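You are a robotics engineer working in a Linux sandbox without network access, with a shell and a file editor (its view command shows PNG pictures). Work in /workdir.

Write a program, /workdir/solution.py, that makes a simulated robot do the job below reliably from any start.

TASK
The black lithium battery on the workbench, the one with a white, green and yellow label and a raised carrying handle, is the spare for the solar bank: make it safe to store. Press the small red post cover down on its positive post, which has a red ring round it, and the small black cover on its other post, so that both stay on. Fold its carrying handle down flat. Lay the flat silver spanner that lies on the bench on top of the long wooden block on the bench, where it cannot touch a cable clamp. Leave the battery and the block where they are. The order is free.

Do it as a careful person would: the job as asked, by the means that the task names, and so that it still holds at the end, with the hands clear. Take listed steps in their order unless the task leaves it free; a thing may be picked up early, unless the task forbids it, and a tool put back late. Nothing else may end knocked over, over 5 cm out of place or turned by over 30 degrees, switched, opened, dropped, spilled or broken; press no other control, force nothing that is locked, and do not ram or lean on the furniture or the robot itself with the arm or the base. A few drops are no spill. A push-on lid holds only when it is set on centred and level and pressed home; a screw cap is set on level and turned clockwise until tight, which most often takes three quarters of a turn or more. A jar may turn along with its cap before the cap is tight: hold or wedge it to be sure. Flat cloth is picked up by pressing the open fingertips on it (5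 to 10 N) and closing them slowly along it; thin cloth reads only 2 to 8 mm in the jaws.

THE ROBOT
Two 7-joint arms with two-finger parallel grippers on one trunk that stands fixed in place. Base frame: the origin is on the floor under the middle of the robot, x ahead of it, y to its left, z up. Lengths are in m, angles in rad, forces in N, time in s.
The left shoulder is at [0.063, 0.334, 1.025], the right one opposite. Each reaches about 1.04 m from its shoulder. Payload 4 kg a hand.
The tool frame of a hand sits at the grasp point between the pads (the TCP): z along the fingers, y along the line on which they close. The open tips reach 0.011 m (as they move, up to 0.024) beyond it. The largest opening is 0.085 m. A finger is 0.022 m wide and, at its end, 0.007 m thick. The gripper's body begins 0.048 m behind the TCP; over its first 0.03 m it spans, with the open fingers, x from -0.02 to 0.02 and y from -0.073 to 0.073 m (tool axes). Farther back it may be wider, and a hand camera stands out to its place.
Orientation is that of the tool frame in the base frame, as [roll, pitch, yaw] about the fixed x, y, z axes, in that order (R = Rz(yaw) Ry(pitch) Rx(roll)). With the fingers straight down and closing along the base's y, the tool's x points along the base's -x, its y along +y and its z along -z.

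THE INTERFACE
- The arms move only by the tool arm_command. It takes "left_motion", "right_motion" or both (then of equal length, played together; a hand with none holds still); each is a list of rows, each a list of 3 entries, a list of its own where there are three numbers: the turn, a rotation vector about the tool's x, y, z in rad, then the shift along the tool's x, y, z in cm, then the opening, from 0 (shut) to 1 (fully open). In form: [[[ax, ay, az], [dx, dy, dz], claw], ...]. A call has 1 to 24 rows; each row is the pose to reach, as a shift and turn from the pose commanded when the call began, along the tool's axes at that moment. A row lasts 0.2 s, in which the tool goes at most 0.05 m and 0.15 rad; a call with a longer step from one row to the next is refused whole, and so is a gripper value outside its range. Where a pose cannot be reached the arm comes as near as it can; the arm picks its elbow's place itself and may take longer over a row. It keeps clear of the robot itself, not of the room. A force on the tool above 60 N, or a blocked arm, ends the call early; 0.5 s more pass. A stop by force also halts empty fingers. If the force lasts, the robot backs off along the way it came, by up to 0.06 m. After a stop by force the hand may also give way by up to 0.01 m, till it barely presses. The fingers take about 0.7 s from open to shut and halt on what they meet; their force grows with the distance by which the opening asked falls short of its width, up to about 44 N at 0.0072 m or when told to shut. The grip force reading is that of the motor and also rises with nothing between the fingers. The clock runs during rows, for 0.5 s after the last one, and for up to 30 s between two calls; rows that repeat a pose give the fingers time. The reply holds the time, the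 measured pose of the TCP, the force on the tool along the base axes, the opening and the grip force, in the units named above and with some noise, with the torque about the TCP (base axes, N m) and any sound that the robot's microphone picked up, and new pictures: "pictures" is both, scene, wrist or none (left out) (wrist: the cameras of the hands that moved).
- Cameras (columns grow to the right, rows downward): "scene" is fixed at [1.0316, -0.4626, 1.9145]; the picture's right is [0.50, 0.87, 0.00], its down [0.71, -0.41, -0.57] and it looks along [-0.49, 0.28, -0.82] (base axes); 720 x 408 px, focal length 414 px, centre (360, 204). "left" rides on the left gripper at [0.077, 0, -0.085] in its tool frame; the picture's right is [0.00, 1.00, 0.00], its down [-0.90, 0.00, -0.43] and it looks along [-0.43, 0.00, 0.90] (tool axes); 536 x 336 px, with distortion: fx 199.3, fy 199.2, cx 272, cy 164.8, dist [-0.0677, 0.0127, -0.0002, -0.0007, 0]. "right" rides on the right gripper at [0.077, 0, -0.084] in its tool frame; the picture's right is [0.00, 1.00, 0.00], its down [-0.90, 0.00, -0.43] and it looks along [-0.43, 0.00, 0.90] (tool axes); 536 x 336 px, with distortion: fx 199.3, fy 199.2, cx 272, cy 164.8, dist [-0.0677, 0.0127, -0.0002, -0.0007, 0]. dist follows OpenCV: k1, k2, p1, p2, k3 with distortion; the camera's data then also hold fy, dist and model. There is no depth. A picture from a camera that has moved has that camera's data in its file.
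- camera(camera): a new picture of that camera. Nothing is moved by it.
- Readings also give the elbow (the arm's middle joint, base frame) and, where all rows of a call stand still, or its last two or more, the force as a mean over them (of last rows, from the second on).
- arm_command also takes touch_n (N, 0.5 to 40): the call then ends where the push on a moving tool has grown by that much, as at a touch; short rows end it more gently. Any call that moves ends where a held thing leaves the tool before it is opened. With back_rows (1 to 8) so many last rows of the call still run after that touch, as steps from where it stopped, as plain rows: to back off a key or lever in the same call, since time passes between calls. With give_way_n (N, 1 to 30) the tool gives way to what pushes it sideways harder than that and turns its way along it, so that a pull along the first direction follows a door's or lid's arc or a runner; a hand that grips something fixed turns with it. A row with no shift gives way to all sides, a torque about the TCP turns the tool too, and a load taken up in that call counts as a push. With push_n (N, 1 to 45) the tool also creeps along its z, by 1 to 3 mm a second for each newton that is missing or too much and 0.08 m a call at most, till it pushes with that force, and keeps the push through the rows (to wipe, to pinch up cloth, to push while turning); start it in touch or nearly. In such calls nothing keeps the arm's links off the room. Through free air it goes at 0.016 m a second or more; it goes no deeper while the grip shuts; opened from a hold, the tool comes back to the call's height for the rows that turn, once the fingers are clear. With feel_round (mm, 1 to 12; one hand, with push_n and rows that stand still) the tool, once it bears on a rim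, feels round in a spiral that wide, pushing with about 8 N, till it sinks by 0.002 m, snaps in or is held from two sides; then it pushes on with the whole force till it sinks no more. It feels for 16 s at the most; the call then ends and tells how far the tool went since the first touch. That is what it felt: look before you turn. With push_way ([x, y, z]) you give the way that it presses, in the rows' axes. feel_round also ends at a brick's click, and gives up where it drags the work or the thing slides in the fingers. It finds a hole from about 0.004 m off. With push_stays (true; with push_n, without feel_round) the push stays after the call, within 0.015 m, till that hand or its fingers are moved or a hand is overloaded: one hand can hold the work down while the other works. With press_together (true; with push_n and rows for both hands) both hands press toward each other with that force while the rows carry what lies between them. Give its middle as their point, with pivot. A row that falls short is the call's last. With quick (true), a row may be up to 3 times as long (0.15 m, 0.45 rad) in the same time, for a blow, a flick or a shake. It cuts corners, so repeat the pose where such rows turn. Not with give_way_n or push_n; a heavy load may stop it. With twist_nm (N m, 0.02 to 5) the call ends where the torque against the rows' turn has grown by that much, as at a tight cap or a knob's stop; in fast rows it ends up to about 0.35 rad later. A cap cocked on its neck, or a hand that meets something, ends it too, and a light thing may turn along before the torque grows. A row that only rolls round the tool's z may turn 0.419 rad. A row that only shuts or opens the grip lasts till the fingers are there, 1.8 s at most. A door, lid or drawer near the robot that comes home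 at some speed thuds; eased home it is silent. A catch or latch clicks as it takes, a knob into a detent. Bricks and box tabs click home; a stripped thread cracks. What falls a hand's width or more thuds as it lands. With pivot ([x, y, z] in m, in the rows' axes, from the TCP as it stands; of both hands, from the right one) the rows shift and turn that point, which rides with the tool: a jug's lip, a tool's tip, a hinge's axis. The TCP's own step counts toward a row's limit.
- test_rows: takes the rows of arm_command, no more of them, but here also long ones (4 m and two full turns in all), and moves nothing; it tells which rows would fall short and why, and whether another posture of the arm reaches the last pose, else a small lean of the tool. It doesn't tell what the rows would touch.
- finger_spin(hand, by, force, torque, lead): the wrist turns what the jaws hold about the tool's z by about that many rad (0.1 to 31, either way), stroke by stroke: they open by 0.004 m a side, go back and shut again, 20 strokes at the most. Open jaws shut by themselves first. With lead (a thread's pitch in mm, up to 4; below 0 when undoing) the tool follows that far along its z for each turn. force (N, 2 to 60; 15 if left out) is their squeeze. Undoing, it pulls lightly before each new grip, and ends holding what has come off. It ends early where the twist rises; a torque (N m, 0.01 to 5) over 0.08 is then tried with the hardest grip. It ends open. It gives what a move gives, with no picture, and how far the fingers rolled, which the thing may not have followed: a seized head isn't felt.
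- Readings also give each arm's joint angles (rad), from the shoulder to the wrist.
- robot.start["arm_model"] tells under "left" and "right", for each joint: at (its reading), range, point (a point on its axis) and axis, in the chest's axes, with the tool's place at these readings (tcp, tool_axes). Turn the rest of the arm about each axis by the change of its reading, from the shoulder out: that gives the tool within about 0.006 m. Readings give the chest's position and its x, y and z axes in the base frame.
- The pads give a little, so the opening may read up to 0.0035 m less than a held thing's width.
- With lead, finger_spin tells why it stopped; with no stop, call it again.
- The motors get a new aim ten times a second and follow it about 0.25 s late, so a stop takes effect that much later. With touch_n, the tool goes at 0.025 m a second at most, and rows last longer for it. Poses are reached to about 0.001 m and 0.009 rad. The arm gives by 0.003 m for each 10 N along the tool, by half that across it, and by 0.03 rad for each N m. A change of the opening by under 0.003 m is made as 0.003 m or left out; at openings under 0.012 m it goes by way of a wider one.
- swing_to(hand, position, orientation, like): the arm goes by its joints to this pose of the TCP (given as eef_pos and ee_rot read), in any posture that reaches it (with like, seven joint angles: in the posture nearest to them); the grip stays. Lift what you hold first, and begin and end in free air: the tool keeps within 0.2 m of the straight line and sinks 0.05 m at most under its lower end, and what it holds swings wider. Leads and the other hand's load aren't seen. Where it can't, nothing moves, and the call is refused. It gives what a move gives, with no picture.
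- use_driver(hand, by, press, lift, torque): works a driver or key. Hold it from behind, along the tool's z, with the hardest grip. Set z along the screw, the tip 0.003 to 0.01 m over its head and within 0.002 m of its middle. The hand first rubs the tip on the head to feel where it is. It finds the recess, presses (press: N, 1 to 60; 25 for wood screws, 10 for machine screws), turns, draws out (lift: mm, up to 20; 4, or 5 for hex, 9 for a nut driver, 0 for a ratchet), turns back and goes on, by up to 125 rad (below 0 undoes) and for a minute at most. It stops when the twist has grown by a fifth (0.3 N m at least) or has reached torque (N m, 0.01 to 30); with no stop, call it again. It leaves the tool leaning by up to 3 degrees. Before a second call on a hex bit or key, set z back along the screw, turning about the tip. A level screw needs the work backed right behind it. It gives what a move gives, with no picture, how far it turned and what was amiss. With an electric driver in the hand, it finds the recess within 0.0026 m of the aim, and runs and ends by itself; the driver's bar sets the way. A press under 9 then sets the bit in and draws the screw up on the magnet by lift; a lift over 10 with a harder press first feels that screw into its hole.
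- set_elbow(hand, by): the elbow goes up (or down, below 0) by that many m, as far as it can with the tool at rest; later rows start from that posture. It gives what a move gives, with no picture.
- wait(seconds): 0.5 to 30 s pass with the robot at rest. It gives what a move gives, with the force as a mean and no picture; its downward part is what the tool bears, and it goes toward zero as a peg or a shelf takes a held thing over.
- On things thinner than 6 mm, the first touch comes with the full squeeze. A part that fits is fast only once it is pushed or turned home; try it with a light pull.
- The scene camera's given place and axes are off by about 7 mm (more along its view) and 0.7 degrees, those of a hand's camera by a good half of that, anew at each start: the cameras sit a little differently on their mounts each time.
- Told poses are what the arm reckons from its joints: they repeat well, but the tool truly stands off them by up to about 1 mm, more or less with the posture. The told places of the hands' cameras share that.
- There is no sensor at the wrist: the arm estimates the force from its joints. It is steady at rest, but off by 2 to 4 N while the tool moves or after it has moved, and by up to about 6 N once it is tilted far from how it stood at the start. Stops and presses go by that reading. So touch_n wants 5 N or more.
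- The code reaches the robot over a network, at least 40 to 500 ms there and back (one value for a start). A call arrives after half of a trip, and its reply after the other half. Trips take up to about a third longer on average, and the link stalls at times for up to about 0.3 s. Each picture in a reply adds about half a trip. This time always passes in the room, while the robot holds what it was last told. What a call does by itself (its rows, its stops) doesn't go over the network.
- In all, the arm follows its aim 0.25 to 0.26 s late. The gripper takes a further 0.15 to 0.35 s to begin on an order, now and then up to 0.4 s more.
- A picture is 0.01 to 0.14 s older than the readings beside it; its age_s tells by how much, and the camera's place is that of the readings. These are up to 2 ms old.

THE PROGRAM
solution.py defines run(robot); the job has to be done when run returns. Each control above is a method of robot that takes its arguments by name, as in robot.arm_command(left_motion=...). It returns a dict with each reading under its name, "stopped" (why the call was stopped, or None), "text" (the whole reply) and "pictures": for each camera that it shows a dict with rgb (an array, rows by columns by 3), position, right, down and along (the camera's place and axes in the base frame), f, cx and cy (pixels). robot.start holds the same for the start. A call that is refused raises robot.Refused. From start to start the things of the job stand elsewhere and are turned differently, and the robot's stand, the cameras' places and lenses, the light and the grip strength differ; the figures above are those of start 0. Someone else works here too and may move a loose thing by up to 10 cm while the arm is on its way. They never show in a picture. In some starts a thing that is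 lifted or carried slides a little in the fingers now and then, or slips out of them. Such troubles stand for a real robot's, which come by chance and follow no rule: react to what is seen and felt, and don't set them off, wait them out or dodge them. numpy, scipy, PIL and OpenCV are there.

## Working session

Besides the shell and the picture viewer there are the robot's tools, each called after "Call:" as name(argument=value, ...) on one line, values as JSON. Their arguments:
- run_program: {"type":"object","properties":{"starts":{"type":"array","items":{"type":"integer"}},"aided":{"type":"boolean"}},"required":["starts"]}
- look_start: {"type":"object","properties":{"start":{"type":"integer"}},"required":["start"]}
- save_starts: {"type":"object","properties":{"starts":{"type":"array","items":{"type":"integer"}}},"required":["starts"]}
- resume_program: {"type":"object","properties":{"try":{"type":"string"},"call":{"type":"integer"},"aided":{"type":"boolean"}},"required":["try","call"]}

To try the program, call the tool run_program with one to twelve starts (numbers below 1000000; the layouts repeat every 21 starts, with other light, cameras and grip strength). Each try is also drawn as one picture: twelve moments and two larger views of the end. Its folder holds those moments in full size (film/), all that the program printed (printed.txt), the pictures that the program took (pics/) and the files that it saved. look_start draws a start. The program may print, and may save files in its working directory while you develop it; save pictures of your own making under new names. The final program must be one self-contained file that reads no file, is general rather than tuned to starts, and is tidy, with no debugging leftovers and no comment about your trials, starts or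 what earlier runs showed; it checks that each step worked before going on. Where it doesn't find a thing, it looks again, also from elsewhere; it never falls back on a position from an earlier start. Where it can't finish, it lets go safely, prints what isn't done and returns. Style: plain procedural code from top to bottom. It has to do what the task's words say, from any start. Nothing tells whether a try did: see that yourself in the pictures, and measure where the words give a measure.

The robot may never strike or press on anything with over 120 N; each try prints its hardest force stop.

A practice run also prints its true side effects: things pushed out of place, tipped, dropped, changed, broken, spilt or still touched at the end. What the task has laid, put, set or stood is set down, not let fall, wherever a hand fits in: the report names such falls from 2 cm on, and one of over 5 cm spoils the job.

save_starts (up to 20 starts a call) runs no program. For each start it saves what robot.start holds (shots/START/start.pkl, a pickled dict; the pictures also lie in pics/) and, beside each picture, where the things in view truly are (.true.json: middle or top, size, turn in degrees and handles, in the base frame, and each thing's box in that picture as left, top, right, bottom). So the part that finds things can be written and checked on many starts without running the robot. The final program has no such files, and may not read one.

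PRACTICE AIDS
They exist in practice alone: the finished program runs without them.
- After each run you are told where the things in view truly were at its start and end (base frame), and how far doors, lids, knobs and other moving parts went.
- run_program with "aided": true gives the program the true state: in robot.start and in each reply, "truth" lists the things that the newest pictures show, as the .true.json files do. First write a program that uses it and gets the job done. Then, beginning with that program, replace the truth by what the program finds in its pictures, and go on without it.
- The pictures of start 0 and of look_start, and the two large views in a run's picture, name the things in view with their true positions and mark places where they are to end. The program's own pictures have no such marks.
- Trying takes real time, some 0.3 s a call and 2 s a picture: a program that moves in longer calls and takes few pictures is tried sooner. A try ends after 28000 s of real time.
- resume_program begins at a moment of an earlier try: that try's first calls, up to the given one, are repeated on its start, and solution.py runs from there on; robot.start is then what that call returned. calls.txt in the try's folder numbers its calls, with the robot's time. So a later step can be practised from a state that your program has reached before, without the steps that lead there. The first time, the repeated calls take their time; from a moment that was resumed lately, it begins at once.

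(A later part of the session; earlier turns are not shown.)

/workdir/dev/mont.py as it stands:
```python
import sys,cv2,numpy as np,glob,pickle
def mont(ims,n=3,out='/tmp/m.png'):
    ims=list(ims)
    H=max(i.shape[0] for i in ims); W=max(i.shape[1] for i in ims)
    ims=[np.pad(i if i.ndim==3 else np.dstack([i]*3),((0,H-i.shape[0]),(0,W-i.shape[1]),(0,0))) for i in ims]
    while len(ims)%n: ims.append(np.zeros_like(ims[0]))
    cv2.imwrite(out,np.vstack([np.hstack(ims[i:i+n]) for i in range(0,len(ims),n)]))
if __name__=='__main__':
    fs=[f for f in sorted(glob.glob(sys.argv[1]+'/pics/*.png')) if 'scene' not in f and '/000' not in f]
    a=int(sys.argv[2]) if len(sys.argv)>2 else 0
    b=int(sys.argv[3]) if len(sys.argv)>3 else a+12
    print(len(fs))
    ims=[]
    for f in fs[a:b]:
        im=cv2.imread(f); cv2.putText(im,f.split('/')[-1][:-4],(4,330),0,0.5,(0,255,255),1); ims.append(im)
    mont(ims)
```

View /tmp/m.png

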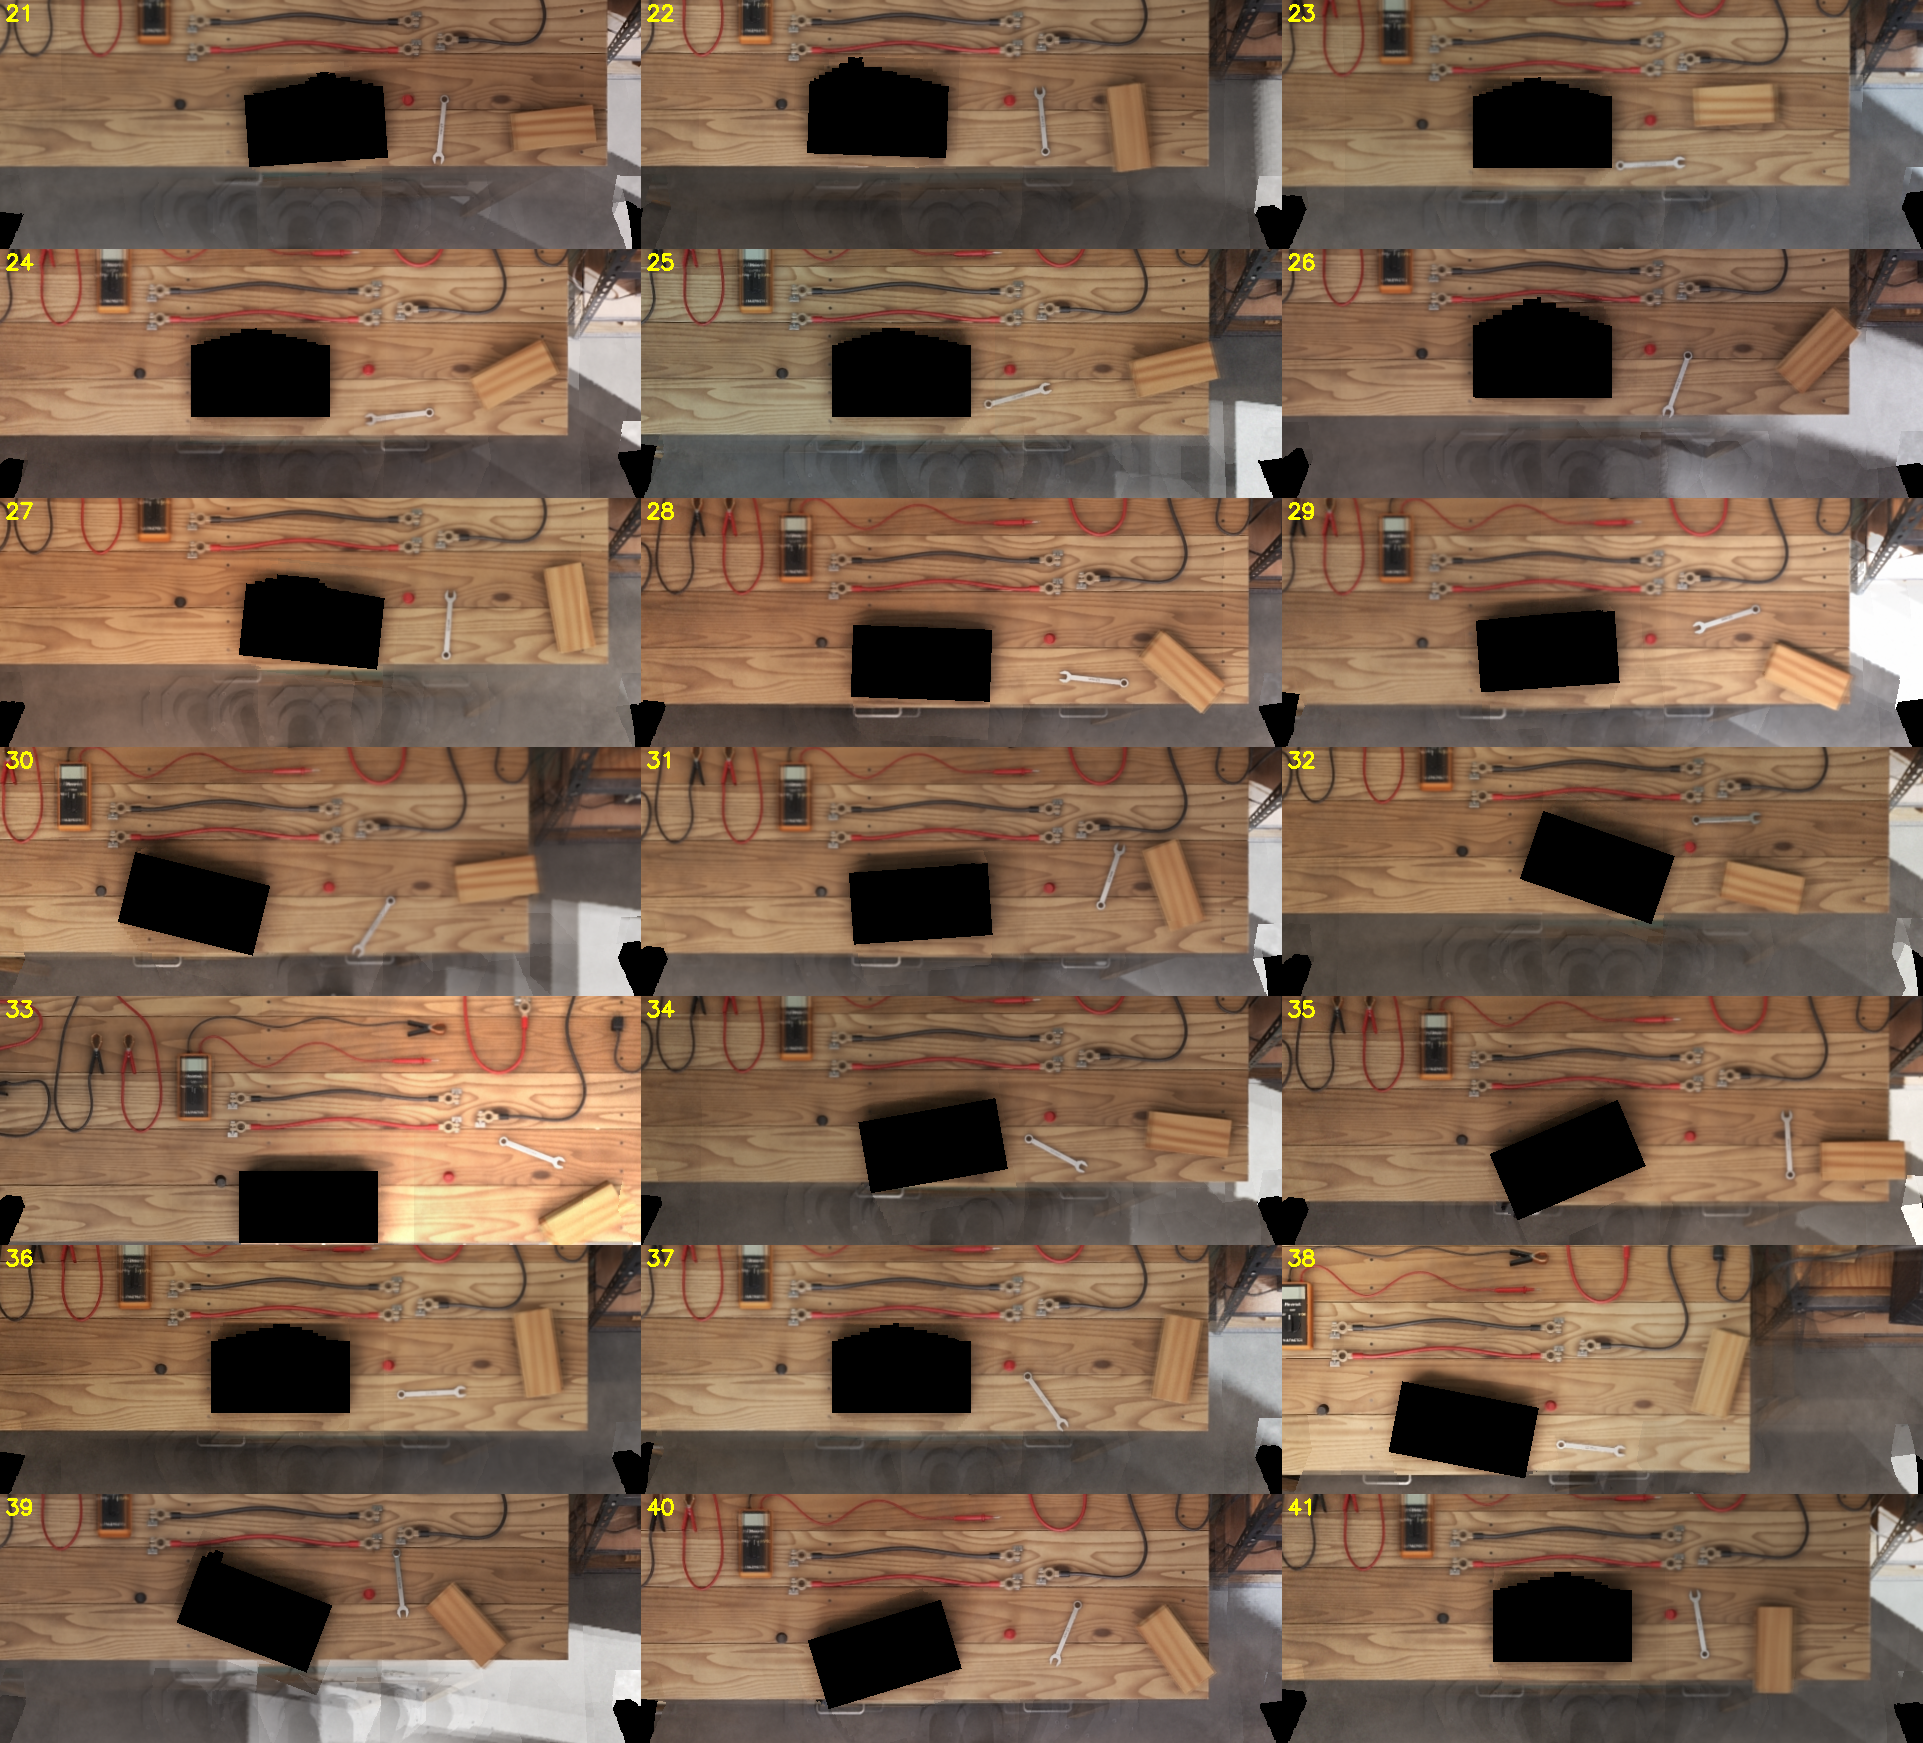

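```bash
cd /workdir && ls runs/008_start29/film; python3 - <<'EOF'
import cv2,glob,sys
sys.path.insert(0,'dev')
from mont import mont
fs=sorted(glob.glob('runs/008_start29/film/*.png'))
ims=[cv2.imread(f) for f in fs]
print([i.shape for i in ims])
mont([ims[i] for i in (4,5,7,8,10,11)],2)
EOF
```

```text
00_0s.png
01_13s.png
02_33s.png
03_45s.png
04_59s.png
05_69s.png
06_85s.png
07_98s.png
08_109s.png
09_125s.png
10_147s.png
11_165s.png
[(400, 640, 3), (400, 640, 3), (400, 640, 3), (400, 640, 3), (400, 640, 3), (400, 640, 3), (400, 640, 3), (400, 640, 3), (400, 640, 3), (400, 640, 3), (400, 640, 3), (400, 640, 3)]
```

View /tmp/m.png

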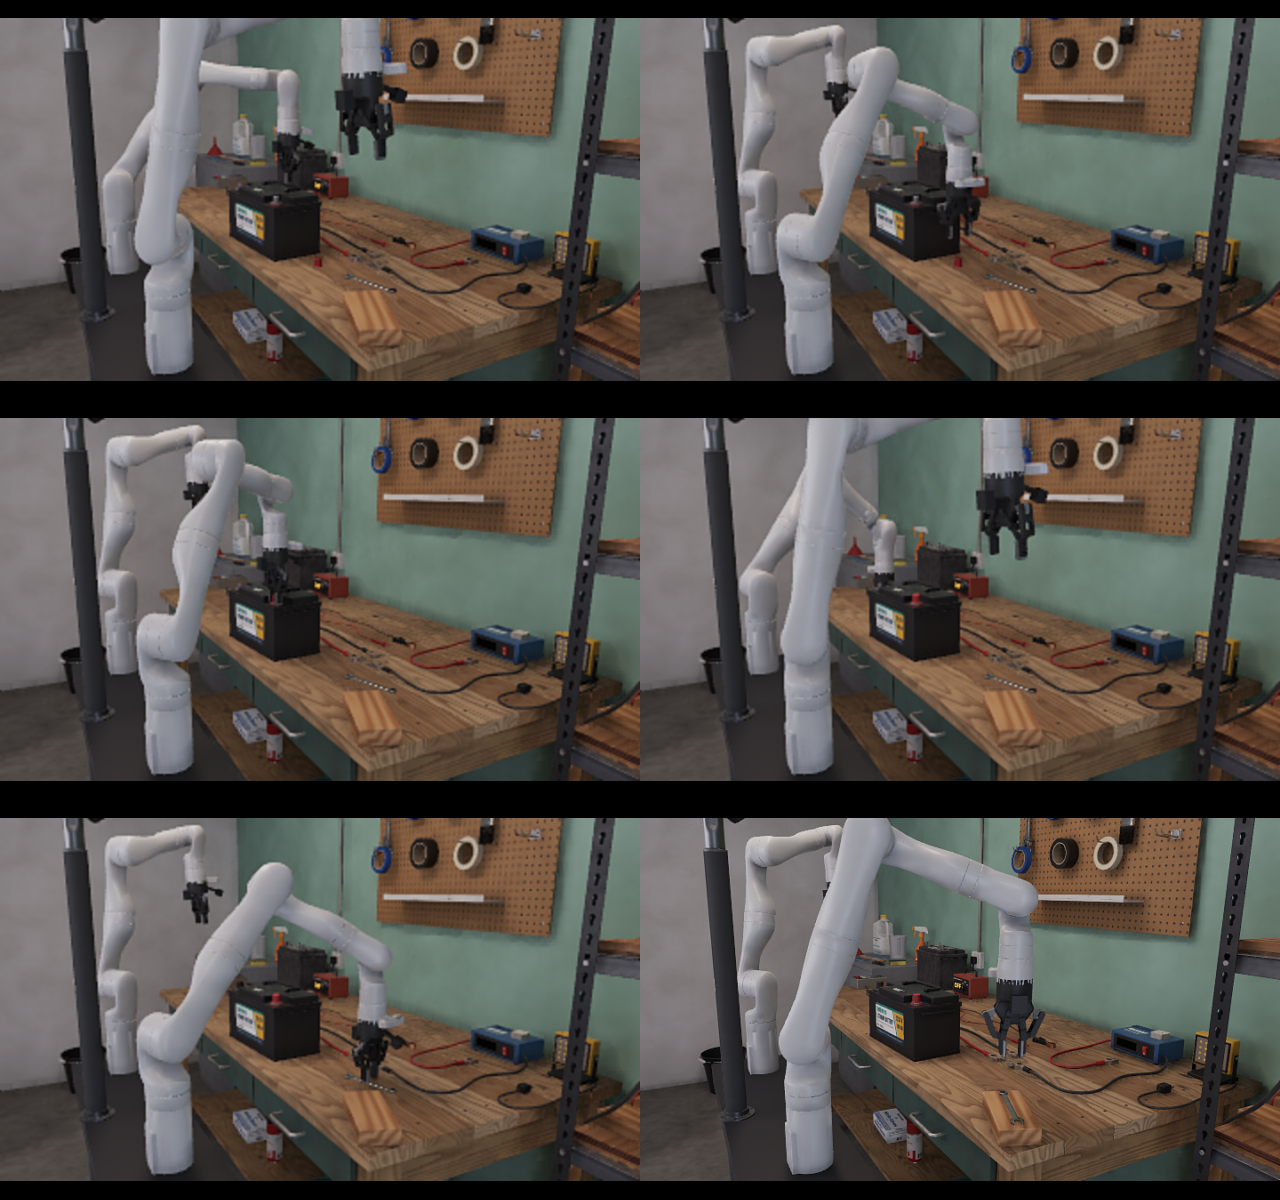

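```bash
cd /workdir && python3 - <<'EOF'
import cv2,glob,sys,numpy as np
sys.path.insert(0,'dev')
from mont import mont
fs=sorted(glob.glob('runs/008_start29/film/*.png'))
ims=[cv2.imread(f) for f in fs]
g=lambda im: (255*(im/255.)**0.55).astype(np.uint8)
a=cv2.resize(g(ims[4][30:170,300:440]),None,fx=5,fy=5,interpolation=cv2.INTER_CUBIC)
b=cv2.resize(g(ims[11][130:270,305:445]),None,fx=5,fy=5,interpolation=cv2.INTER_CUBIC)
mont([a,b],2)
EOF
```

```text
(no output)
```

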